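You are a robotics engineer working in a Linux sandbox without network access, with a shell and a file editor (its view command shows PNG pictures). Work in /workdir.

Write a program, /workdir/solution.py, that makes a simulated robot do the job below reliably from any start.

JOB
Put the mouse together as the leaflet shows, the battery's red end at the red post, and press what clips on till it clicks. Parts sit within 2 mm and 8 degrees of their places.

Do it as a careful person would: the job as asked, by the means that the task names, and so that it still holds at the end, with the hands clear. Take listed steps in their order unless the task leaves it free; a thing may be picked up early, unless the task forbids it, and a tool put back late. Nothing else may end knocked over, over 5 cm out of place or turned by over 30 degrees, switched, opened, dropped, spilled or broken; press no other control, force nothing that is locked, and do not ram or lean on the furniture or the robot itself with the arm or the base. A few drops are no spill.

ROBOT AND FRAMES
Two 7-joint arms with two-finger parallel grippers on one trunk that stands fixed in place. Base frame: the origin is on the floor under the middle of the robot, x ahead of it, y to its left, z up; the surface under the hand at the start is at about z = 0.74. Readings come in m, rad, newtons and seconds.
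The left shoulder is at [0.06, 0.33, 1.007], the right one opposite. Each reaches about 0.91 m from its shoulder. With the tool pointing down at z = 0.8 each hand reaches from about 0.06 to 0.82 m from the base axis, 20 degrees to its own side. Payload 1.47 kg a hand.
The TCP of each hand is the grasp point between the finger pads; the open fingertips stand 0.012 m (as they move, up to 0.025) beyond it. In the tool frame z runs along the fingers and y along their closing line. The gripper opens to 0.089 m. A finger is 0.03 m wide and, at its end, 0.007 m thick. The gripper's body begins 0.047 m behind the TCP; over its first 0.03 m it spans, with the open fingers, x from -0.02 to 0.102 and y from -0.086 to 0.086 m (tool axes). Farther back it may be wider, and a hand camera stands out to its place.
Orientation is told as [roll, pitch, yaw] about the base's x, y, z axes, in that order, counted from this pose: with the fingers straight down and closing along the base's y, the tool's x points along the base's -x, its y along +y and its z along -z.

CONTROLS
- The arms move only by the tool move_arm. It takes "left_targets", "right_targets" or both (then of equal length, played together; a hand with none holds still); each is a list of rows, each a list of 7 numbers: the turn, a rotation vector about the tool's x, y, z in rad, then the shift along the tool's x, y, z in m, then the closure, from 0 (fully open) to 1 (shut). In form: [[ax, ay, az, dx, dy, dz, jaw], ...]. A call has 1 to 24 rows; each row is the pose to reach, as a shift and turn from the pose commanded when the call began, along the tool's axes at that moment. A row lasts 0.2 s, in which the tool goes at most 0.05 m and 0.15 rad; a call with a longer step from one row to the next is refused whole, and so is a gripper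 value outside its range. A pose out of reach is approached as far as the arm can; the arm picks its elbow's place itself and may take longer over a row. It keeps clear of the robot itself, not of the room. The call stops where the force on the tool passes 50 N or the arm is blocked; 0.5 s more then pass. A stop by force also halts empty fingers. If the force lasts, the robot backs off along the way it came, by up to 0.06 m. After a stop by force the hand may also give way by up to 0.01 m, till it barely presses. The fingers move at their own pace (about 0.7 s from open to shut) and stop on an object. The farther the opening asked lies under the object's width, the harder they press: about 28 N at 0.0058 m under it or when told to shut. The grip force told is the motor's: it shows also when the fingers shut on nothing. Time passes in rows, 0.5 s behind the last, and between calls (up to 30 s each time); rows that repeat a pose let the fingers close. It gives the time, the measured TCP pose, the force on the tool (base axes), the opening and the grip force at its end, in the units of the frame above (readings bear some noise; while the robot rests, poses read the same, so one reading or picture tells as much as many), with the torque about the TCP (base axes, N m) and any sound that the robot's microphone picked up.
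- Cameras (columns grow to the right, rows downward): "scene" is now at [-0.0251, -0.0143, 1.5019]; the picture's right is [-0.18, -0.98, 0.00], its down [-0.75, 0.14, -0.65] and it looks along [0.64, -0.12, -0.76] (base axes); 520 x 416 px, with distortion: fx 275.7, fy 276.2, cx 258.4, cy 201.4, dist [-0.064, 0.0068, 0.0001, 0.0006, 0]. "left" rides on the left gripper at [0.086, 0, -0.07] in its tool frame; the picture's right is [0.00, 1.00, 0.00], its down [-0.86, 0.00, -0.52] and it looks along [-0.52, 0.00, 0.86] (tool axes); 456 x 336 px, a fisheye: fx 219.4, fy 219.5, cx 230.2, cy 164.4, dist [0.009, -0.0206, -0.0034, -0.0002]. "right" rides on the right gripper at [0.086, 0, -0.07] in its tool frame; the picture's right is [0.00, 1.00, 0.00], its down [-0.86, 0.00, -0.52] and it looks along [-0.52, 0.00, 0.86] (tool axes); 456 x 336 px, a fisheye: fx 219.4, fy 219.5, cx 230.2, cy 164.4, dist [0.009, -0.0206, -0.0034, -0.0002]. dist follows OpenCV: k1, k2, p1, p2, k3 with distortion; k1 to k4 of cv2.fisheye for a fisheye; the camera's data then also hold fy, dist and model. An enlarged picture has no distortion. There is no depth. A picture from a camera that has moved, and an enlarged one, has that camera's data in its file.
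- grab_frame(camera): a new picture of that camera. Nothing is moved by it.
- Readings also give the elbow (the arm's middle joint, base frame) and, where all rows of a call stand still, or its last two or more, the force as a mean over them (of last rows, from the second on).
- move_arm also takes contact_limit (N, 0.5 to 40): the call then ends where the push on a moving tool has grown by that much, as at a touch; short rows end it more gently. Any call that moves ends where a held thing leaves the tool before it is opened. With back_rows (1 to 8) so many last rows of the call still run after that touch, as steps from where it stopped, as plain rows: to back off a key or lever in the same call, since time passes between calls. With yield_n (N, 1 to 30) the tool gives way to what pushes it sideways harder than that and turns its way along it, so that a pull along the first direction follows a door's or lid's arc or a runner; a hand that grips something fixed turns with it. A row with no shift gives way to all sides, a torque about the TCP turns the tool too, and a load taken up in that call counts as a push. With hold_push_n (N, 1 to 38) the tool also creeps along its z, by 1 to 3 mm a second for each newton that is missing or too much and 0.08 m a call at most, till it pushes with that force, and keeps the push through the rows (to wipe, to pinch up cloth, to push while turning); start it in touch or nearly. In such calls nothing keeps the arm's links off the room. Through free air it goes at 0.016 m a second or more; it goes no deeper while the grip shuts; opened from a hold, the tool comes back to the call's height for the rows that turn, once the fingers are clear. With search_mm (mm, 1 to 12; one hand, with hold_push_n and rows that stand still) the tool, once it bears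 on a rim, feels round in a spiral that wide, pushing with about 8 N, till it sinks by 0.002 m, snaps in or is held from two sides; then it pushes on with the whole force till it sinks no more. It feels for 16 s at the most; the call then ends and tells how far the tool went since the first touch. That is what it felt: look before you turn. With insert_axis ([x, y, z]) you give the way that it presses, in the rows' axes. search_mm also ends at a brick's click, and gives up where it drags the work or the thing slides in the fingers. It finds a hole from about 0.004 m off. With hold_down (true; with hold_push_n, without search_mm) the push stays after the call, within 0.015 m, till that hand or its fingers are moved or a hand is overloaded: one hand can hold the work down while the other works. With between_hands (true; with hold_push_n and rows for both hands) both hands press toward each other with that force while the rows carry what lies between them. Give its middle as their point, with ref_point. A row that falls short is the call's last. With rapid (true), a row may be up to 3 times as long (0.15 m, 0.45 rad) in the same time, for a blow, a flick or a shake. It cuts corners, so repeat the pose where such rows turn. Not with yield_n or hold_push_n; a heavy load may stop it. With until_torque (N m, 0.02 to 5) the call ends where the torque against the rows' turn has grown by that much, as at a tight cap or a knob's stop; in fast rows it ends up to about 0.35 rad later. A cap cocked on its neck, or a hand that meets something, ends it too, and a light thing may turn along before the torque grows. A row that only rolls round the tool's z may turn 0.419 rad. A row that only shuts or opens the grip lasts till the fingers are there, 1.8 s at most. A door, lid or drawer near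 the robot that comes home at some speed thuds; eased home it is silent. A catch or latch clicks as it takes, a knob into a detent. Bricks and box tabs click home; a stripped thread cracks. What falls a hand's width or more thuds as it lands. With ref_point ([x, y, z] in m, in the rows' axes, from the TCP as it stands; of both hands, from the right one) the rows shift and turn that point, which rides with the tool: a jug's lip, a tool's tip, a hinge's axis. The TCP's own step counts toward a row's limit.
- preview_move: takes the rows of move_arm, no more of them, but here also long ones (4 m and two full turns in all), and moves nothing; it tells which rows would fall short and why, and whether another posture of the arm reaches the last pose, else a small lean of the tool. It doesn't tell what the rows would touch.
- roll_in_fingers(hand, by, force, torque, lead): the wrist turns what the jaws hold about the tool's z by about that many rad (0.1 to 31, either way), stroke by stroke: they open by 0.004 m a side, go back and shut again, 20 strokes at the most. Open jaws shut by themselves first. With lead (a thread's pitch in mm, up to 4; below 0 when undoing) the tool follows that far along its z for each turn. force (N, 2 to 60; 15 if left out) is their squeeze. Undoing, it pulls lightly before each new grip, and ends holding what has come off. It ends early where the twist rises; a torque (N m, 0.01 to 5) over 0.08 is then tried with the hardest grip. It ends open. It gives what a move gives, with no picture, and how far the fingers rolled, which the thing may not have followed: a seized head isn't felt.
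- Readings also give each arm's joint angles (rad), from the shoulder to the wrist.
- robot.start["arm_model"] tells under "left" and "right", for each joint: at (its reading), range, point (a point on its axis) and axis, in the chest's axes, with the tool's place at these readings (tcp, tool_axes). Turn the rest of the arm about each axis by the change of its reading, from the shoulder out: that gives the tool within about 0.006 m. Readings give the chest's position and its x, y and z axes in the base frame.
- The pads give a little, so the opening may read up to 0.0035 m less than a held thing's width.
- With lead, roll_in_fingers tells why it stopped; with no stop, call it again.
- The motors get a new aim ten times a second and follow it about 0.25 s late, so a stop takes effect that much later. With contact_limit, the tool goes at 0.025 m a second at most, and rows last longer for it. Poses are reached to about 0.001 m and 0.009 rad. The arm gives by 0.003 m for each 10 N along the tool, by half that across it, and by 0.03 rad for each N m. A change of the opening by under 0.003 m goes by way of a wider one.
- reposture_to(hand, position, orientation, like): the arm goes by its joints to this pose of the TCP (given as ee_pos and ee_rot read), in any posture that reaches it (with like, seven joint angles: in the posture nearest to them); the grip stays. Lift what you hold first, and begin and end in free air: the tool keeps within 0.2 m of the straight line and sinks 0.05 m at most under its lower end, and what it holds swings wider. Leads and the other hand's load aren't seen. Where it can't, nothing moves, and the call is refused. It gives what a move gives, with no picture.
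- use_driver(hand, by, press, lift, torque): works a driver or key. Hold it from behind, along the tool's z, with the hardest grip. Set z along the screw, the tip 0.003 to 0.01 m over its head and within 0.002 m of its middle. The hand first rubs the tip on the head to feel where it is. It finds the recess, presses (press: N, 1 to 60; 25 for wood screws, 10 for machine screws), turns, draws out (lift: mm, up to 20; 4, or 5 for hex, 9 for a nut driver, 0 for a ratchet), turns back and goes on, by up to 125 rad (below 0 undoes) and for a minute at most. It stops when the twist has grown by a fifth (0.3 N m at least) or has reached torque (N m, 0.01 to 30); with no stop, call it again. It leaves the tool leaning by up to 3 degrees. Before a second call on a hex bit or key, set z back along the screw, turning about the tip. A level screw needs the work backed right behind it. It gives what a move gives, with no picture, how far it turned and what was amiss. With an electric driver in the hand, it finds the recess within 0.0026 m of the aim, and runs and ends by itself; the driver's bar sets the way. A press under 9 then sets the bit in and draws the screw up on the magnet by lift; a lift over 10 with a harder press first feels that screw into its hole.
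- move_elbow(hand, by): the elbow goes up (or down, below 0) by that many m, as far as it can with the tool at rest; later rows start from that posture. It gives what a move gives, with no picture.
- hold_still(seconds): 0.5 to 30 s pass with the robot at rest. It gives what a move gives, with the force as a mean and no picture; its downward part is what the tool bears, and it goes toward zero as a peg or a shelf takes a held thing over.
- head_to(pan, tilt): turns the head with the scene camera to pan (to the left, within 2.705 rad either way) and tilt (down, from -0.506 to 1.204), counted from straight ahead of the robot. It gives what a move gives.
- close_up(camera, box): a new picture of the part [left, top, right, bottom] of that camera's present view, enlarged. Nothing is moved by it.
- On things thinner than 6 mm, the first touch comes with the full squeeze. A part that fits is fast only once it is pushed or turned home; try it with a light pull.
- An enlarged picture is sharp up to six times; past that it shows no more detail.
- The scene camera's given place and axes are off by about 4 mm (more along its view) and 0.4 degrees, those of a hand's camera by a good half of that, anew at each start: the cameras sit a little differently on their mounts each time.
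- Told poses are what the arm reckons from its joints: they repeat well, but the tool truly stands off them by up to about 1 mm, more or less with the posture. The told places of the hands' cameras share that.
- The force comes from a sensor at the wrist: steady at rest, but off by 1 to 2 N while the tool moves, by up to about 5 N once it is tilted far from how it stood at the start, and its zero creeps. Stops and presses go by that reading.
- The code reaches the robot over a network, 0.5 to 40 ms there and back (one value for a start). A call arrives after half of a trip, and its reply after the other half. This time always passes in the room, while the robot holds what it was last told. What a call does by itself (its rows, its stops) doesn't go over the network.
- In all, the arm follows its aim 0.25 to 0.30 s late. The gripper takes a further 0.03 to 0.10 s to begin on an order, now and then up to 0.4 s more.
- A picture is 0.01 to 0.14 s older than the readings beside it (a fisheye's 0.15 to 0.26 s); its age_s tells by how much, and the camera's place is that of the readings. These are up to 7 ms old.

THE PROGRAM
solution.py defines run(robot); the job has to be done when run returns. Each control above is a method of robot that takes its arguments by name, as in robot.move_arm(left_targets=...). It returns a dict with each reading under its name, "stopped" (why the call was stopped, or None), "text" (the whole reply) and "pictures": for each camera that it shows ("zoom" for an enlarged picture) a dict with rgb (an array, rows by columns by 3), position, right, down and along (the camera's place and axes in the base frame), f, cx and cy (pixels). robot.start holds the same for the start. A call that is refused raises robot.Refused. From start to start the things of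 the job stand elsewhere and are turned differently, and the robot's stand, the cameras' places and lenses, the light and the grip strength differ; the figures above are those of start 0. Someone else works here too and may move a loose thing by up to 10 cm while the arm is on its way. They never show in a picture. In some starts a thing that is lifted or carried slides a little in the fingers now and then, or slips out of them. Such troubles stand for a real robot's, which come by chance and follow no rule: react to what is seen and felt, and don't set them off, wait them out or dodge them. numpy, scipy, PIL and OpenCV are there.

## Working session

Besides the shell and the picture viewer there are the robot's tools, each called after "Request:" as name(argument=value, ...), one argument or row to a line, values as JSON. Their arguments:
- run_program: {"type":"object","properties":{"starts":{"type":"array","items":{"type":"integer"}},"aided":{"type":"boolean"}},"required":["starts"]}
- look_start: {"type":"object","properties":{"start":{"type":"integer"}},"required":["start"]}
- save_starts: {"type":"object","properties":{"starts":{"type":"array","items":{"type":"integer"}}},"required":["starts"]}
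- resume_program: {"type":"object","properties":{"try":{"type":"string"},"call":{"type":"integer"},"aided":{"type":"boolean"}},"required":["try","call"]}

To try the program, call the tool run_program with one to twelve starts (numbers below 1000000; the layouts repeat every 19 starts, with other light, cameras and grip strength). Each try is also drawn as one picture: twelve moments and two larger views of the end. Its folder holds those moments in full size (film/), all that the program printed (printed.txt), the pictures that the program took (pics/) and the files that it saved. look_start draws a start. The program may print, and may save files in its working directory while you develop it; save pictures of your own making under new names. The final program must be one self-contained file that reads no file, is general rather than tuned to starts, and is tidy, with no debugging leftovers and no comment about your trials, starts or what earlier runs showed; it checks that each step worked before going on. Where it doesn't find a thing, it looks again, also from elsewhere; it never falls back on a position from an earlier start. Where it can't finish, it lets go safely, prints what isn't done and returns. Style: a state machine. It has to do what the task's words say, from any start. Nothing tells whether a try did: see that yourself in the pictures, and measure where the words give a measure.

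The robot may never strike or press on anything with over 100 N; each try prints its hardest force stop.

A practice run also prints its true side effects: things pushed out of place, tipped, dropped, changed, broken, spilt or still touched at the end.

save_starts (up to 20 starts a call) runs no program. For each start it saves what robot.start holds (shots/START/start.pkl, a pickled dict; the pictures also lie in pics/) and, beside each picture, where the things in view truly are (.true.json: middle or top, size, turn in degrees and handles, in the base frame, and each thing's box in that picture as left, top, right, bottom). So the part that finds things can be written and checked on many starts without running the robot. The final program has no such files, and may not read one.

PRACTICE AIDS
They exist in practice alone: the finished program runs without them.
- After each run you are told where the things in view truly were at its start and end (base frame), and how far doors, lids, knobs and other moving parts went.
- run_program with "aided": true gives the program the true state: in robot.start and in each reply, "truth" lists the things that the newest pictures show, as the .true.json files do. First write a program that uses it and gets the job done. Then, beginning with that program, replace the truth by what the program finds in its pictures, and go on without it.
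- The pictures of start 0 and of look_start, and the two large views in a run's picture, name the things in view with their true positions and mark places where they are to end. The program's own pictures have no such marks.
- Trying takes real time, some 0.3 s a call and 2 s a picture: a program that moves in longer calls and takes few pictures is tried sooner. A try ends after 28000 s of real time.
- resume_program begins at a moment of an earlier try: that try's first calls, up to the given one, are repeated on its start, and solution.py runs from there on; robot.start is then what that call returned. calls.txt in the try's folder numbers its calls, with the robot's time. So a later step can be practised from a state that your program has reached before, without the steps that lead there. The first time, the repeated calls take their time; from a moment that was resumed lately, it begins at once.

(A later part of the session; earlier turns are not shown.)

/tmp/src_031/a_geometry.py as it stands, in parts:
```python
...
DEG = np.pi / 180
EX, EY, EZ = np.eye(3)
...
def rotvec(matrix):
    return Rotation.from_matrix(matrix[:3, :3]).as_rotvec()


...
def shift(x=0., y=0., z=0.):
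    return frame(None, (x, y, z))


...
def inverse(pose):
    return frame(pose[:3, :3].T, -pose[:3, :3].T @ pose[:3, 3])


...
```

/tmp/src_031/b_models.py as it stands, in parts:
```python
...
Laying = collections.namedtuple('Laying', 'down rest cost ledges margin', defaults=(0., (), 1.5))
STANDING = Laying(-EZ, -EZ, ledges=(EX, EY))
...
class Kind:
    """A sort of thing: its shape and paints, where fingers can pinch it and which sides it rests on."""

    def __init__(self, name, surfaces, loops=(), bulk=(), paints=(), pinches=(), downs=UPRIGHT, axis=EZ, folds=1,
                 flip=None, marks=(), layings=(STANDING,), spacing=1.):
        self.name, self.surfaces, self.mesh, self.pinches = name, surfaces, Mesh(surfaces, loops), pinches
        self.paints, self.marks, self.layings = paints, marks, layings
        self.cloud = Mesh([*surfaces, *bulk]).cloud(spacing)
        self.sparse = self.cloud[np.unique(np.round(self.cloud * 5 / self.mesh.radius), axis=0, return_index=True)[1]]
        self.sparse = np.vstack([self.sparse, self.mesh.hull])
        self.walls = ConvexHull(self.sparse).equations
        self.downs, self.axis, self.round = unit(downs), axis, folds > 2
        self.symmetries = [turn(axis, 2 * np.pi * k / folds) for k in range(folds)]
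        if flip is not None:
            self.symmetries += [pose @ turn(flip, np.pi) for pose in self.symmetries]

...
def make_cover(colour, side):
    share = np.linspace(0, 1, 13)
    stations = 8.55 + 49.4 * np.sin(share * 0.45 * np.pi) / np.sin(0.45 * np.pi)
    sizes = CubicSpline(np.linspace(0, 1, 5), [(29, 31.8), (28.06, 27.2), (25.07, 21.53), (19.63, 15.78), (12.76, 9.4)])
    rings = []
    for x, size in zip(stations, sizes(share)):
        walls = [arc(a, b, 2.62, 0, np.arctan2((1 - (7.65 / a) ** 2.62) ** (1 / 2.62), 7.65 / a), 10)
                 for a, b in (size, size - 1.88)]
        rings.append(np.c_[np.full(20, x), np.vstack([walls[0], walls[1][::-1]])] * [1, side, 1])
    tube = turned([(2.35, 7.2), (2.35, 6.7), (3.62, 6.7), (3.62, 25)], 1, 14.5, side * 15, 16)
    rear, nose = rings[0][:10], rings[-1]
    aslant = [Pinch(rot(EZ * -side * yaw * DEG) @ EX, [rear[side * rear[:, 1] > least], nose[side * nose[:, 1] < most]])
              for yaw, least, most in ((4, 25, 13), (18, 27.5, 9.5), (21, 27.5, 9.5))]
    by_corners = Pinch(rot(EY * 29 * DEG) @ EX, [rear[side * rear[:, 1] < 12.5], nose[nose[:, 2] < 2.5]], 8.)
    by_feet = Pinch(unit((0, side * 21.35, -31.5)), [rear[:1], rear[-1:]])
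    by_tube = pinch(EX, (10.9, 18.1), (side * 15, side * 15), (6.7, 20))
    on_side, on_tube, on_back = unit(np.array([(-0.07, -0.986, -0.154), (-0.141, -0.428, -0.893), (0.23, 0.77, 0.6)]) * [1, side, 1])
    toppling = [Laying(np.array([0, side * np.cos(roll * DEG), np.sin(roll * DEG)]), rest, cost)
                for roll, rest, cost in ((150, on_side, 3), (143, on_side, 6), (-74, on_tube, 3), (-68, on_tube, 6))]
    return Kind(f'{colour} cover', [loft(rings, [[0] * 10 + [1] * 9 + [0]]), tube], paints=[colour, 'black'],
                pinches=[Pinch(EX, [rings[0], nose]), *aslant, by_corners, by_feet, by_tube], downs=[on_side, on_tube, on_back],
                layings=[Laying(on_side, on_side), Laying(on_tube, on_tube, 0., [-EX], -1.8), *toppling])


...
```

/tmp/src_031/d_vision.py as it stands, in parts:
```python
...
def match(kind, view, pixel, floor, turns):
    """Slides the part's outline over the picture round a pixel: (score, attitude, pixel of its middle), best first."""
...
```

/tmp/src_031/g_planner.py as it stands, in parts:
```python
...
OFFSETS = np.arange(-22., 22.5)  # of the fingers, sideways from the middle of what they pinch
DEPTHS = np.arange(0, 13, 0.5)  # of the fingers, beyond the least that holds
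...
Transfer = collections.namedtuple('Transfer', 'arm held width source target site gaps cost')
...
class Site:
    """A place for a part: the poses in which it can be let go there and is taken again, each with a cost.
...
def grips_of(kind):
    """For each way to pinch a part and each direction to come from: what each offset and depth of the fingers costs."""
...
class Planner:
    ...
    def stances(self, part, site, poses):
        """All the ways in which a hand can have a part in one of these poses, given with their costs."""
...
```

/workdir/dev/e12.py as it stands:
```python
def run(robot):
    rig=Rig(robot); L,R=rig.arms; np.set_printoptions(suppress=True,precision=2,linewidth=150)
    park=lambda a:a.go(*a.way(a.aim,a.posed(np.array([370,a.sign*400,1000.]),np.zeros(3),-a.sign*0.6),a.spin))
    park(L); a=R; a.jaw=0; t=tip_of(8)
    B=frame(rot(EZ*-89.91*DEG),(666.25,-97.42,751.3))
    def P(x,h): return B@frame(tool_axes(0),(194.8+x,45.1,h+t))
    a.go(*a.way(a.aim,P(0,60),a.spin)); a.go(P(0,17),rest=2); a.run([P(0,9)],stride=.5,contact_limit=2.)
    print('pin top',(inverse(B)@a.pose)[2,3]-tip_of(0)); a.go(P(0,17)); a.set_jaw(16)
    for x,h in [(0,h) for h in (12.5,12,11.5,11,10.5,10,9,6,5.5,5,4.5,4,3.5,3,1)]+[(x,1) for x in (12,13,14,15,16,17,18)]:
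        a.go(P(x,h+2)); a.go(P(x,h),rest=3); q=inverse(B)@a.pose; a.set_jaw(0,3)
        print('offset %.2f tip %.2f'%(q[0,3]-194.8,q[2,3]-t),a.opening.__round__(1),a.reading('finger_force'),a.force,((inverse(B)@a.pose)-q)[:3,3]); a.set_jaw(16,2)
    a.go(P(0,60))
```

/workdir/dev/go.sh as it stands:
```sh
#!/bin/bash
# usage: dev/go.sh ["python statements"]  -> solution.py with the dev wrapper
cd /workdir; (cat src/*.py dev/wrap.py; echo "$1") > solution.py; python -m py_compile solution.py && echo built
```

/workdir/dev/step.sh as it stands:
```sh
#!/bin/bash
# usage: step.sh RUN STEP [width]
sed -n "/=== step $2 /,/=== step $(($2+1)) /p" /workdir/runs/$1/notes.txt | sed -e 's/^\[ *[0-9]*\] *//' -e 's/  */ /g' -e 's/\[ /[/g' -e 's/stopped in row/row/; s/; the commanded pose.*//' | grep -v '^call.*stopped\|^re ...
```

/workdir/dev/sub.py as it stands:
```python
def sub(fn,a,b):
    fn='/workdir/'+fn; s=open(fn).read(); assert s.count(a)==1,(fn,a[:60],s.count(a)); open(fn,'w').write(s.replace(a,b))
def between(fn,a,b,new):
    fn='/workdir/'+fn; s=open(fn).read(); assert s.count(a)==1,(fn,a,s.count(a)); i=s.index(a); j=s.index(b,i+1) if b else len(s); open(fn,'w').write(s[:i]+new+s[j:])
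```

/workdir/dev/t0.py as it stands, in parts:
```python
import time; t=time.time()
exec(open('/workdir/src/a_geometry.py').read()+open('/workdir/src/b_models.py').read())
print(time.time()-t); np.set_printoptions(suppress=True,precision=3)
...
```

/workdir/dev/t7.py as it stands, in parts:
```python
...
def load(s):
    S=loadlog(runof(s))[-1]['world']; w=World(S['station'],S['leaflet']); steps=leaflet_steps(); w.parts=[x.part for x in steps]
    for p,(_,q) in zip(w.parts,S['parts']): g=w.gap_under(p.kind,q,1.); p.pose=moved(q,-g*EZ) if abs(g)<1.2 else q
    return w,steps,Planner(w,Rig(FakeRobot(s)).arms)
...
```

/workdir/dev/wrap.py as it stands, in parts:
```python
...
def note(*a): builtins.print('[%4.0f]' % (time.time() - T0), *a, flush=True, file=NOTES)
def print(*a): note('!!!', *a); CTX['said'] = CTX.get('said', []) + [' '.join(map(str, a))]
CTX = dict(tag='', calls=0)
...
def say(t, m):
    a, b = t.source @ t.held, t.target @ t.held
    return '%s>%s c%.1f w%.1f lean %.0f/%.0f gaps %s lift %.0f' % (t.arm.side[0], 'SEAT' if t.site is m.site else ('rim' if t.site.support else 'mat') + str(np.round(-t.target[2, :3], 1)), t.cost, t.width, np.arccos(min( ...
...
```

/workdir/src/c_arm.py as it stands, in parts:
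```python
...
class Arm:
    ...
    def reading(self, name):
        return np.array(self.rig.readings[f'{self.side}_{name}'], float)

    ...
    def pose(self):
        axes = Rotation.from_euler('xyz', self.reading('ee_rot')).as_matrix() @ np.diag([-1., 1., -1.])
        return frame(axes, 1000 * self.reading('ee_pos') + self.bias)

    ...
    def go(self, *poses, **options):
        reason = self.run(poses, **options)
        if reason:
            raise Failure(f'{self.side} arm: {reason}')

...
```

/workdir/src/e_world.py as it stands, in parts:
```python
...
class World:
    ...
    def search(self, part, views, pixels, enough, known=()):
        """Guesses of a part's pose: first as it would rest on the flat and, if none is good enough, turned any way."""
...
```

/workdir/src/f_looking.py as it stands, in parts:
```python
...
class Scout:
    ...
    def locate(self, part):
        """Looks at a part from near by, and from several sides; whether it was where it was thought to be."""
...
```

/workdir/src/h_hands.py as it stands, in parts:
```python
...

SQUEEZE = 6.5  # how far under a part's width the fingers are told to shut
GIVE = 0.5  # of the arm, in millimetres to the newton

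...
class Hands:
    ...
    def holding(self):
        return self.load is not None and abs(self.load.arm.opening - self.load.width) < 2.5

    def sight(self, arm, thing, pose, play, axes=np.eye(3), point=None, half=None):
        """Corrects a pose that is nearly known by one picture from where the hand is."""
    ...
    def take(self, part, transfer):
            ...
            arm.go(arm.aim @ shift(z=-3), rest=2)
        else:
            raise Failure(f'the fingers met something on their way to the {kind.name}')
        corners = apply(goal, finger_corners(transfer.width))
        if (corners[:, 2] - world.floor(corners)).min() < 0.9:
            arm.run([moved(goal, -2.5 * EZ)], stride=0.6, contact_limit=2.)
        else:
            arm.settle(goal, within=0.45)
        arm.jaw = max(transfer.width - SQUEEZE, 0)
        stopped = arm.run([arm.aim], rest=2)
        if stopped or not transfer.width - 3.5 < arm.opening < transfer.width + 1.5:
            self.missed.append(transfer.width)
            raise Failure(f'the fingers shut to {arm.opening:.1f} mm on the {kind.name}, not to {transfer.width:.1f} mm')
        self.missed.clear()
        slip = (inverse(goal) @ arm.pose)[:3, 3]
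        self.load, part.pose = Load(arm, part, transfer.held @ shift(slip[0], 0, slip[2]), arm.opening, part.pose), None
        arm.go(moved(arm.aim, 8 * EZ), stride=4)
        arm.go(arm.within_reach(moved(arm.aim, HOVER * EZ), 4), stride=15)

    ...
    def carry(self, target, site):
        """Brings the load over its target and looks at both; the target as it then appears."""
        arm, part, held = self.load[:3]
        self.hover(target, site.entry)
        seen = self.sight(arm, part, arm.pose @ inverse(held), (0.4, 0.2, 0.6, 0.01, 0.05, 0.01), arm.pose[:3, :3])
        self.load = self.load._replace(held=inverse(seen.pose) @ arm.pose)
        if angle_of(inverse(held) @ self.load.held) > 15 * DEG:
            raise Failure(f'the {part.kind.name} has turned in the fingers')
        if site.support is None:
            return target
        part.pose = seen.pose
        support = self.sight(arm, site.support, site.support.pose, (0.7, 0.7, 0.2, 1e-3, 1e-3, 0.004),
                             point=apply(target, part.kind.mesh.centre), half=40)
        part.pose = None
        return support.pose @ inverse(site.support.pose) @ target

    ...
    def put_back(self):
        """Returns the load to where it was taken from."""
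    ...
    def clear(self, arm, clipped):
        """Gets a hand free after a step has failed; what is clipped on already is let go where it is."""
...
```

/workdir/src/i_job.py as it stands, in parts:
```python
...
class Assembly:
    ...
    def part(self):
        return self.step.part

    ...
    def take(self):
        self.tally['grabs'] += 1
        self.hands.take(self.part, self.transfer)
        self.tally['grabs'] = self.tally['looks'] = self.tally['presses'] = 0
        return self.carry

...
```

```bash
cd /workdir && tail -1 runs/033_start32/notes.txt; tail -1 runs/033_start23/notes.txt; dev/step.sh 033_start32 11 130 | grep -v "^free\|^contorted" | cut -c1-125| head -90
```

```text
[2525] end, cpu 690
[1309] end, cpu 201
=== step 11 grey cover call 623
located grey cover {2: 2.2} [-8.17 130.01 -26.52] e[-55.5 -18.1 -88.3] gap 0.00
plan l>mat[-0.3 0.8 -0.5] c30.4 w38.0 lean 42/42 gaps [3.0, 3.0] lift 0
sight 11 take grey cover score 2.6 shift [0.38 0.07 -0.15] turn [-0.01 0. -0.01] open 44.2
sight 11 carry grey cover score 1.3 shift [0.07 -0.29 0.23] turn [-0.47 0.2 0.74] open 37.8
located grey cover {2: 1.9} [-193.89 -121.4 -12.55] e[-81.1 -4. -168.9] gap 0.00
plan l>rim[-0.1 0.4 -0.9] c21.6 w50.5 lean 9/64 gaps [3.0, 1.4] lift 1
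sight 11 take grey cover score 2.3 shift [-0.75 -0.44 -0.11] turn [-0. -0.02 -0.05] open 57.0
touch 662 miss [-0.05 0.03 1.48] F [0.4 0.4 0. ] 2.0 floor -0.0
!!! take: left arm: row 2 (left hand): the held thing left the tool
located grey cover {2: 2.4} [-197.87 -123.31 -12.55] e[-81.1 -4. -168.1] gap 0.00
plan l>rim[-0.1 0.4 -0.9] c21.6 w50.5 lean 1/54 gaps [3.0, 1.4] lift 0
sight 11 take grey cover score 2.2 shift [0.1 -0.6 -0.07] turn [-0. -0.04 0.24] open 57.0
touch 679 miss [0.12 0.48 1.03] F [0.9 0.1 0.6] 2.0 floor -0.5
!!! take: left arm: row 2 (left hand): the held thing left the tool
located grey cover {2: 2.2} [-201.78 -123.59 -12.55] e[-81.1 -4. -166.8] gap 0.00
plan r>rim[-0.1 0.4 -0.9] c21.9 w50.5 lean 1/54 gaps [3.0, 1.4] lift 0
sight 11 take grey cover score 2.2 shift [0.03 0.67 -0.05] turn [-0. -0.03 -0.02] open 57.0
touch 698 miss [-0.15 -0.02 1.89] F [-0.1 -0.3 0.8] 2.0 floor 0.3
!!! take: right arm: row 2 (right hand): the held thing left the tool
located grey cover {2: 0.6, 3: 0.6, 4: 1.2} [-205.42 -123.69 -12.55] e[-81.1 -4. -165. ] gap 0.00
shove left [-12.12 7. 0. ] z [-0. 0. -1.] y [0.87 -0.5 -0. ]
located grey cover {2: 2.2} [-214.73 -116.99 -12.55] e[-81.1 -4. -167.1] gap 0.00
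plan l>rim[-0.1 0.4 -0.9] c21.6 w50.5 lean 9/64 gaps [3.0, 1.4] lift 1
sight 11 take grey cover score 2.2 shift [-0.33 -0.59 -0.12] turn [-0. -0.04 0.01] open 57.0
touch 735 miss [0.21 -0.31 1.39] F [0.1 0.5 -0.6] 2.0 floor -0.0
!!! carry: the grey cover has slipped out of the fingers
located grey cover {2: 1.9} [-166.69 -180.93 -12.55] e[-81.1 -4. 104.5] gap 0.00
plan r>rim[-0.1 0.4 -0.9] c24.5 w50.5 lean 1/54 gaps [0.7, 1.4] lift 0
sight 11 take grey cover score 3.4 shift [-0.41 0.6 -0.02] turn [0.03 0.01 -0.01] open 51.5
touch 756 miss [0.2 0.03 2.37] F [-0. -0.5 1.1] 2.0 floor 0.1
!!! take: right arm: row 2 (right hand): the held thing left the tool
located grey cover {2: 2.3} [-165.68 -177.24 -12.19] e[-82.9 -3.9 106.3] gap 0.00
plan r>rim[-0.1 0.4 -0.9] c24.8 w50.5 lean 7/64 gaps [0.7, 1.4] lift 1
sight 11 take grey cover score 3.5 shift [-0.38 0.3 -0.18] turn [-0.05 -0. -0.06] open 51.5
touch 774 miss [-0.18 0.6 2.03] F [-0.5 -0.1 1.2] 2.0 floor 0.2
!!! take: right arm: row 2 (right hand): the held thing left the tool
located grey cover {2: 2.2} [-165.83 -173.05 -12.34] e[-82.6 -4. 107.9] gap -0.40
plan r>rim[-0.1 0.4 -0.9] c24.8 w50.5 lean 7/64 gaps [0.7, 1.4] lift 1
sight 11 take grey cover score 3.6 shift [-0.47 0.06 -0.21] turn [-0.05 -0. -0.09] open 51.5
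touch 792 miss [0.23 0. 2.52] F [-0. -0.4 0.8] 2.0 floor 0.4
!!! carry: right arm: row 7 (right hand): the held thing left the tool
located grey cover {2: 2.0} [-178.09 -181.9 -11.86] e[-83.6 -3.8 108. ] gap 0.00
plan l>rim[-0.1 0.4 -0.9] c22.0 w50.5 lean 6/64 gaps [1.0, 2.0] lift 0
sight 11 take grey cover score 3.1 shift [-0.72 -0.07 -0.27] turn [-0.06 -0.01 -0.23] open 52.8
touch 812 miss [-0.19 0.43 2.26] F [0.5 0.2 0. ] 2.0 floor -0.1
!!! take: left arm: row 2 (left hand): the held thing left the tool
located grey cover {2: 1.8} [-178.36 -178.21 -12.43] e[-82.5 -4.1 110.5] gap 0.00
plan l>mat[-0.1 1. -0.2] c31.2 w50.5 lean 27/29 gaps [0.7, 3.0] lift 0
sight 11 take grey cover score 3.0 shift [1.28 0.56 -0.05] turn [-0.06 0.12 -0.35] open 51.8
touch 828 miss [0.07 -0.04 2. ] F [0.6 0.7 0.7] 2.0 floor 0.6
!!! take: left arm: row 2 (left hand): the held thing left the tool
located grey cover {2: 1.9} [-176.17 -174.46 -12.4 ] e[-82.5 -4. 113.1] gap 0.00
plan l>mat[-0.1 1. -0.2] c31.1 w50.5 lean 17/19 gaps [0.7, 3.0] lift 0
sight 11 take grey cover score -1.3 shift [-0.32 -0.09 0.01] turn [0.01 -0.01 -0. ] open 51.8
!!! take: the grey cover is not where it was seen
located grey cover {2: 2.1} [-176.18 -174.43 -12.44] e[-82.5 -4. 113.2] gap 0.00
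shove left [-14. 24.25 0. ] z [-0. 0. -1.] y [0.5 -0.87 -0. ]
located grey cover {2: 2.2} [-187.7 -148.25 -11.94] e[-82.7 -4.2 120.6] gap 0.00
plan l>rim[-0.1 0.4 -0.9] c22.0 w50.5 lean 3/54 gaps [3.0, 1.4] lift 0
sight 11 take grey cover score 2.6 shift [-0.93 -0.2 -0.08] turn [-0.04 -0.01 0.27] open 57.0
touch 869 miss [0.52 -0.26 1.32] F [0.8 0.7 0. ] 2.0 floor -0.2
!!! take: left arm: row 2 (left hand): the held thing left the tool
located grey cover {2: 2.2} [-189.56 -143.71 -12.55] e[-81.1 -4. 123. ] gap 0.00
plan r>rim[-0.1 0.4 -0.9] c21.9 w50.5 lean 9/64 gaps [3.0, 1.4] lift 1
sight 11 take grey cover score 3.3 shift [-0.17 -0.02 -0.05] turn [0.02 0. 0.16] open 57.0
touch 887 miss [0.32 -0.05 1.9 ] F [-0.7 0.2 1.1] 2.0 floor 0.5
!!! take: right arm: row 1 (right hand): the held thing left the tool
located grey cover {2: 2.6} [-191.24 -141.48 -11.86] e[-82.7 -3.9 122.8] gap 0.00
plan l>rim[-0.1 0.4 -0.9] c20.6 w50.5 lean 7/64 gaps [2.0, 2.0] lift 0
sight 11 take grey cover score 3.3 shift [-0.5 -0.39 -0.27] turn [-0.05 -0.02 0.06] open 54.7
touch 905 miss [0.45 -0.36 1.94] F [0.4 0.2 0.1] 2.0 floor 0.1
!!! take: left arm: row 2 (left hand): the held thing left the tool
located grey cover {2: 2.4} [-192.91 -138.08 -12.55] e[-81.1 -4. 123.8] gap 0.00
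shove left [12.12 7. 0. ] z [-0. 0. -1.] y [0.87 0.5 0. ]
located grey cover {2: 1.6} [-180.83 -133.72 -12.55] e[-81.1 -4. 124.5] gap 0.00
plan l>rim[-0.1 0.4 -0.9] c21.6 w50.5 lean 1/54 gaps [3.0, 1.4] lift 0
sight 11 take grey cover score 3.4 shift [-0.12 -0.19 -0.25] turn [-0.05 0.02 -0.11] open 57.0
touch 933 miss [0.19 -0.02 1.31] F [0.1 0.6 -0.3] 2.0 floor -0.3
!!! take: left arm: row 2 (left hand): the held thing left the tool
located grey cover {2: 2.3} [-183. -130.96 -12.55] e[-81.1 -4. 124.6] gap 0.00
plan r>rim[-0.1 0.4 -0.9] c22.1 w50.5 lean 1/54 gaps [2.0, 1.4] lift 0
sight 11 take grey cover score 3.4 shift [-0. 0.58 -0.18] turn [-0.03 0.02 0.06] open 54.7
touch 950 miss [-0.36 -0.14 1.92] F [-0.7 -0.3 1.1] 2.0 floor 0.0
!!! carry: right arm: row 4 (right hand): the held thing left the tool
NOT located grey cover {2: 0.0, 3: 0.4, 4: 0.4} [-180.28 -133.18 -13.27] e[-79.8 -4.6 124.7] gap 0.00
!!! locate: the grey cover is not where it was thought to be
located grey cover {2: 2.3} [-265.16 -59.92 -12.55] e[-81.1 -4. -0.3] gap 0.00
plan l>rim[-0.1 0.4 -0.9] c21.4 w50.5 lean 1/54 gaps [3.0, 1.4] lift 0
sight 11 take grey cover score 2.6 shift [0.12 0.26 -0.18] turn [0.03 0.01 -0.09] open 57.0
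```

```bash
cd /workdir && cat > dev/grips.py <<'E'
# outcome of each planned transfer: grips.py RUNPREFIX... 
import sys,glob,re,collections
T=collections.defaultdict(lambda:collections.defaultdict(str))
for pre in sys.argv[2:]:
  for d in sorted(glob.glob(f'/workdir/runs/{pre}*')):
    s=d.split('start')[1]; cur=None; side=''
    def close(o):
        global cur
        if cur: T[cur][s]+=o
        cur=None
    for l in open(d+'/notes.txt'):
        l=l[7:].strip()
        if l.startswith('=== step'): close('.'); name=' '.join(l.split()[3:-2])
        elif l.startswith('located') and name in l:
            close('.'); e=[float(x) for x in re.search(r'e\[(.*?)\]',l).group(1).split()]; side='%d'%(round(abs(e[0])/20)*20)
        elif l.startswith('plan'):
            close('.'); m=re.match(r'plan .>([A-Za-z]+).* w([\d.]+) lean (\d+)/',l)
            if re.search(sys.argv[1],name): cur=(name.split()[-1],'roll'+side,'w'+m.group(2),'lean<20' if int(m.group(3))<20 else 'lean>20',m.group(1))
        elif l.startswith('!!!'):
            close('S' if 'shut to' in l else 'L' if l.startswith('!!! take') and 'left the tool' in l else 'C' if 'carry' in l[:12] else 'P' if 'place' in l[:12] else 'n' if 'not where' in l else 'K' if 'check' in l[:12] else 'x')
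for k in sorted(T):
    a=''.join(T[k].values()); print(*k,'%d/%d'%(a.count('.'),len(a)),' '.join(s+':'+o for s,o in T[k].items() if o.strip('.')))
E
python dev/grips.py cover 031 033
```

```text
cover roll120 w38.0 lean<20 mat 1/1 
cover roll120 w49.4 lean>20 mat 0/4 36:SSSS
cover roll120 w7.2 lean>20 mat 5/5 
cover roll140 w53.2 lean<20 mat 1/1 
cover roll140 w7.2 lean<20 mat 1/1 
cover roll140 w7.2 lean>20 mat 1/1 
cover roll160 w50.5 lean>20 mat 0/1 36:S
cover roll20 w53.2 lean<20 SEAT 5/6 36:C
cover roll20 w53.2 lean>20 SEAT 7/7 
cover roll20 w53.3 lean>20 SEAT 11/13 23:x. 36:C
cover roll40 w53.2 lean>20 SEAT 1/1 
cover roll40 w53.3 lean>20 SEAT 1/1 
cover roll60 w38.0 lean>20 mat 1/1 
cover roll80 w49.4 lean>20 mat 1/1 
cover roll80 w50.5 lean<20 mat 4/8 23:.L. 32:LCn.
cover roll80 w50.5 lean<20 rim 14/35 21:CC. 26:.LP 36:.C. 32:LLLLCLLCLLLLLCLL
cover roll80 w50.5 lean>20 mat 2/3 32:L
cover roll80 w50.5 lean>20 rim 10/11 36:C.
cover roll80 w53.3 lean<20 mat 1/1 
cover roll80 w53.3 lean>20 mat 1/1 
cover roll80 w57.7 lean>20 SEAT 0/1 21:S
```

```bash
cd /workdir && python - <<'E'
import pickle
D=pickle.load(open('/workdir/runs/033_start32/snaps.pkl','rb'))
print([(k,v['state']) for k,v in D.items() if k!='start' and 600<k<720])
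E
for d in runs/031* runs/033*; do echo -n "${d##*start}: "; awk '/plan .*w50.5/{f=1;next} /plan /{f=0} f&&/carry .*cover/{printf "%s ", $NF; f=0}' $d/notes.txt; echo; done; grep -n "carry" runs/033_start32/notes.txt | grep "10 carry" | head -5 | cut -c1-170
```

```text
[(601, 'check'), (616, 'check'), (623, 'locate'), (648, 'locate'), (667, 'locate'), (685, 'locate'), (703, 'locate')]
21: 49.9 50.4 
23: 50.1 49.5 49.5 49.5 
24: 49.9 49.9 
25: 50.1 50.1 50.1 
26: 50.0 50.0 
27: 49.9 49.9 
28: 49.9 
30: 50.0 50.0 
31: 49.9 49.9 
32: 
34: 50.0 
36: 49.6 49.9 49.9 
23: 50.1 50.1 49.5 50.1 
32: 49.6 49.9 49.3 
194:[1034]     sight 10 carry pink cover score 3.6 shift [0.15 0.07 0.23] turn [ 0.22 -0.51 -0.16] open 53.1
200:[1137]     sight 10 carry pink cover score 1.7 shift [-0.13  0.07  0.09] turn [-0.06 -1.83  0.06] open 8.0
214:[1228]     sight 10 carry pink cover score 2.3 shift [-0.24 -0.15 -0.2 ] turn [-0.04 -0.18  0.49] open 49.6
215:[1229]     sight 10 carry project board score 0.1 shift [ 0.   -0.45  0.01] turn [-0.    0.    0.05] open 49.6
222:[1268]     sight 10 carry pink cover score 3.5 shift [-0.2   0.13  0.18] turn [ 0.26  0.45 -0.07] open 53.1
```

```bash
cd /workdir && cat > dev/e20.py <<'E'
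RESUME=('033_start32',648)
def trial(m, squeeze, pick, name):
    global SQUEEZE
    SQUEEZE = squeeze; part, hands = m.part, m.hands
    if not m.scout.locate(part): note('RESULT lost'); return False
    site = Site([(part.pose, 0.)], (), part.pose)
    dep = collections.defaultdict(list)
    S = m.planner.stances(part, Site(), [(part.pose, 0.)])
    best = None
    for st in S:
        g = grips_of(part.kind)[st.grip]; tool = st.pose @ g.pose; lean = np.arccos(min(1, -tool[2, 2])) / DEG
        if not pick(g.width, lean, (inverse(part.pose) @ tool)[2, 2]): continue
        c = st.costs + g.costs; cell = np.unravel_index(c.argmin(), c.shape); a = int(st.reach.argmin()); cost = c[cell] + st.reach[a]
        if np.isfinite(cost) and (best is None or cost < best.cost):
            best = Transfer(m.rig.arms[a], g.pose @ shift(OFFSETS[cell[0]], 0, DEPTHS[cell[1]]), g.width, st.pose, st.pose, site, [3., 3.], cost)
    if best is None: note('RESULT', name, 'no grip'); return True
    arm = best.arm
    try:
        hands.take(part, best); o = arm.opening
        arm.go(arm.aim, rest=10)
        seen = hands.sight(arm, part, arm.pose @ inverse(hands.load.held), (0.4, 0.2, 0.6, 0.03, 0.05, 0.03), arm.pose[:3, :3])
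        d = inverse(arm.pose @ inverse(hands.load.held)) @ seen.pose
        note('RESULT', name, say(best, m), 'HELD' if hands.holding else 'GONE', '%.1f %.1f F%.1f' % (o, arm.opening, arm.reading('finger_force')), rotvec(d) / DEG)
        hands.put_back()
    except Failure as f:
        note('RESULT', name, say(best, m), 'FAIL', str(f)[-40:], '%.1f' % (hands.load.width if hands.load else 0)); hands.clear(arm, False)
    return True
def do(m):
    low = lambda w, l, z: abs(w - 50.5) < .1 and l < 12
    for k, sq in enumerate((6.5, 3, 1.8, 6.5, 3, 1.8, 3, 1.8)):
        if not trial(m, sq, low, 'sq%.1f' % sq): break
CTX['do'] = do
E
dev/go.sh "$(cat dev/e20.py)"
```

```text
built
```

Request:
resume_program(
  try="033_start32",
  call=648,
  aided=true,
)

```text
start 32: the program ran to its end; ended at 1815 s after 189 calls; force stops 0; side effects: none; picture: runs/034_start32/film.png
truly, at the start (base frame, m): brass weight middle [0.467, 0.223, 0.746], turned -91.0 degrees; yellow lens middle [0.606, -0.127, 0.758], turned 118.0 degrees; mouse circuit board middle [0.572, 0.082, 0.767], turned -90.0 degrees; grey scroll wheel middle [0.732, -0.173, 0.764], turned -90.0 degrees; mouse battery middle [0.811, 0.222, 0.747], turned -29.0 degrees; red microswitch middle [0.51, 0.194, 0.756], turned -124.0 degrees; white speed button middle [0.703, -0.189, 0.763], turned -69.0 degrees; pink button cover middle [0.536, -0.313, 0.761], turned -95.0 degrees; grey button cover middle [0.773, -0.043, 0.757], turned -178.0 degrees; pink palm shell middle [0.524, -0.067, 0.768], turned -15.0 degrees; green project board middle [0.637, -0.048, 0.753], turned -90.0 degrees; black mouse base middle [0.667, -0.048, 0.761], turned -90.0 degrees; green t-shirt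 middle [0.57, -0.522, 0.773], its own corners (two of the hem, then the upper outer ends) [[0.689, -0.559, 0.746], [0.577, -0.46, 0.746], [0.557, -0.486, 0.745], [0.613, -0.597, 0.745]], the middle of its top edge [0.505, -0.498, 0.749], 20% lying open; yellow basket middle [0.582, -0.516, 0.77], turned -90.0 degrees; blue t-shirt middle [0.569, 0.414, 0.773], its own corners (two of the hem, then the upper outer ends) [[0.689, 0.377, 0.746], [0.576, 0.476, 0.746], [0.557, 0.45, 0.745], [0.613, 0.339, 0.745]], the middle of its top edge [0.505, 0.438, 0.749], 20% lying open; cream basket middle [0.582, 0.42, 0.77], turned -90.0 degrees
truly, at the end (base frame, m): brass weight middle [0.65, -0.043, 0.763], turned 67.0 degrees; yellow lens middle [0.667, -0.065, 0.762], turned -90.0 degrees; mouse circuit board middle [0.667, -0.077, 0.768], turned -90.0 degrees; mouse battery middle [0.667, -0.027, 0.762], turned -91.0 degrees; white speed button middle [0.667, -0.065, 0.774], turned 90.0 degrees; pink button cover middle [0.685, -0.081, 0.771], turned -91.0 degrees; grey button cover middle [0.514, 0.183, 0.761], turned 109.0 degrees; pink palm shell middle [0.524, -0.067, 0.768], turned -15.0 degrees; blue t-shirt middle [0.569, 0.414, 0.773], its own corners (two of the hem, then the upper outer ends) [[0.689, 0.377, 0.746], [0.576, 0.476, 0.746], [0.557, 0.45, 0.745], [0.613, 0.339, 0.745]], the middle of its top edge [0.505, 0.438, 0.749], 20% lying open; cream basket middle [0.582, 0.42, 0.77], turned -90.0 degrees; green project board middle [0.637, -0.048, 0.753], turned -90.0 degrees; black mouse base middle [0.667, -0.048, 0.761], turned -90.0 degrees; green t-shirt middle [0.57, -0.522, 0.773], its own corners (two of the hem, then the upper outer ends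) [[0.689, -0.559, 0.746], [0.577, -0.46, 0.746], [0.557, -0.486, 0.745], [0.613, -0.597, 0.745]], the middle of its top edge [0.505, -0.498, 0.749], 20% lying open; yellow basket middle [0.582, -0.516, 0.77], turned -90.0 degrees
0
```

```bash
cd /workdir; grep RESULT runs/034*/notes.txt | sed -e 's/  */ /g' | cut -c1-170; tail -3 runs/034*/notes.txt | cut -c1-200
```

```text
[ 771] RESULT sq6.5 l>mat[-0.1 1. -0.2] c2.9 w50.5 lean 9/9 gaps [3.0, 3.0] lift 0 FAIL e commanded pose is now the measured one 49.6
[ 794] RESULT sq3.0 l>mat[-0.1 1. -0.2] c2.9 w50.5 lean 9/9 gaps [3.0, 3.0] lift 0 HELD 49.3 49.3 F3.4 [-3.34 0.73 0.33]
[ 823] RESULT sq1.8 l>mat[-0.1 1. -0.2] c2.9 w50.5 lean 9/9 gaps [3.0, 3.0] lift 0 HELD 49.6 49.6 F1.6 [0.58 0.09 0.92]
[ 852] RESULT sq6.5 l>mat[-0.1 1. -0.2] c2.9 w50.5 lean 9/9 gaps [3.0, 3.0] lift 0 FAIL e commanded pose is now the measured one 49.9
[ 879] RESULT sq3.0 l>mat[-0.1 1. -0.2] c2.9 w50.5 lean 9/9 gaps [3.0, 3.0] lift 0 HELD 49.6 49.6 F5.1 [0.79 0.51 1.17]
[ 910] RESULT sq1.8 l>mat[-0.1 1. -0.1] c2.7 w50.5 lean 8/8 gaps [3.0, 3.0] lift 0 HELD 49.9 49.9 F2.4 [ 2.97 -0.15 -0.22]
[ 940] RESULT sq3.0 l>mat[-0.1 1. -0.1] c2.7 w50.5 lean 8/8 gaps [3.0, 3.0] lift 0 HELD 50.6 50.6 F6.4 [ 3.28 -1.77 -0.06]
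[ 970] RESULT sq1.8 l>mat[-0.1 1. -0.2] c2.9 w50.5 lean 9/9 gaps [3.0, 3.0] lift 0 HELD 49.6 49.6 F1.4 [-1.26 0.26 0.89]
[ 970] RESULT sq1.8 l>mat[-0.1  1.  -0.2] c2.9 w50.5 lean 9/9 gaps [3.0, 3.0] lift 0 HELD 49.6 49.6 F1.4 [-1.26  0.26  0.89]
[ 976]       free  833 miss [0.79 0.1  0.6 ] F [-0.1  1.2  0. ] 3.0 floor 0.4
[ 979] end, cpu 34
```

```bash
cd /workdir && python dev/grips.py '^(?!.*cover)' 026 027 028 029 030 031 033 | grep ':' | cut -c1-170
```

```text
Traceback (most recent call last):
  File "/workdir/dev/grips.py", line 18, in <module>
    if re.search(sys.argv[1],name): cur=(name.split()[-1],'roll'+side,'w'+m.group(2),'lean<20' if int(m.group(3))<20 else 'lean>20',m.group(1))
                                         ~~~~~~~~~~~~^^^^
IndexError: list index out of range
```

```bash
cd /workdir && sed -i "s/name=' '.join(l.split()\[3:-2\])/name=' '.join(l.split()[3:-2]) or 'x'/" dev/grips.py && python dev/grips.py '^(?!.*cover)' 026 027 028 029 030 031 033 | grep ':' | cut -c1-170
```

```text
battery roll w57.7 lean>20 SEAT 1/4 1:SSC.
battery roll180 w13.9 lean<20 SEAT 15/17 14:K 28:C.
battery roll180 w49.5 lean<20 mat 5/22 9:CCCCCCCCCCCCCCCC 23:.n.
battery roll180 w49.5 lean>20 mat 2/4 10:C 14:C
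board roll0 w13.7 lean>20 SEAT 23/24 10:C
button roll0 w14.5 lean>20 mat 0/1 16:P
button roll100 w14.5 lean>20 mat 0/1 16:P
button roll160 w14.5 lean>20 mat 0/1 16:P
button roll180 w14.5 lean>20 mat 0/1 16:P
button roll40 w14.5 lean>20 mat 0/1 16:P
button roll80 w14.5 lean>20 mat 0/1 16:P
lens roll0 w9.9 lean<20 SEAT 20/22 11:K. 7:C.
microswitch roll0 w12.7 lean<20 SEAT 43/46 24:.S. 28:C. 32:.K..
microswitch roll0 w12.7 lean>20 SEAT 2/3 30:C
microswitch roll0 w12.7 lean>20 mat 0/1 28:C
microswitch roll0 w5.7 lean>20 SEAT 0/2 32:x 34:C
microswitch roll80 w12.7 lean<20 mat 4/7 7:xxx..
microswitch roll80 w12.7 lean>20 SEAT 2/4 7:S 34:C.
microswitch roll80 w9.0 lean<20 mat 0/1 26:S
shell roll0 w58.0 lean<20 SEAT 18/33 10:CPPCCCCCCCCCCC 30:L.
weight roll0 w12.0 lean<20 SEAT 35/37 34:.KK
weight roll0 w12.0 lean>20 SEAT 10/11 24:C
weight roll80 w12.0 lean>20 SEAT 1/2 24:K
wheel roll0 w6.6 lean<20 SEAT 22/24 23:nn..
```

```bash
cd /workdir && python - <<'E'
exec(open('/workdir/dev/sub.py').read())
B='src/b_models.py'
sub(B,'''    """A sort of thing: its shape and paints, where fingers can pinch it and which sides it rests on."""
''','''    """A sort of thing: its shape and paints, where fingers can pinch it and which sides it rests on.

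    The squeeze is how far under its width the fingers are told to shut; a tapering part springs out of a hard grip.
    """
''')
sub(B,"layings=(STANDING,), spacing=1.):","layings=(STANDING,), spacing=1., squeeze=6.5):")
sub(B,"self.paints, self.marks, self.layings = paints, marks, layings","self.paints, self.marks, self.layings, self.squeeze = paints, marks, layings, squeeze")
sub(B,"Laying(on_tube, on_tube, 0., [-EX], -1.8), *toppling])","Laying(on_tube, on_tube, 0., [-EX], -1.8), *toppling], squeeze=3.2)")
H='src/h_hands.py'
sub(H,"SQUEEZE = 6.5  # how far under a part's width the fingers are told to shut\n","")
sub(H,"""        return self.load is not None and abs(self.load.arm.opening - self.load.width) < 2.5
""","""        load = self.load
        return load is not None and (load.width + load.arm.jaw) / 2 < load.arm.opening < load.width + 2.5
""")
sub(H,"max(transfer.width - SQUEEZE, 0)","max(transfer.width - kind.squeeze, 0)")
sub(H,"not transfer.width - 3.5 < arm.opening","not transfer.width - 1.2 - 0.35 * kind.squeeze < arm.opening")
E
dev/go.sh
```

```text
built
```

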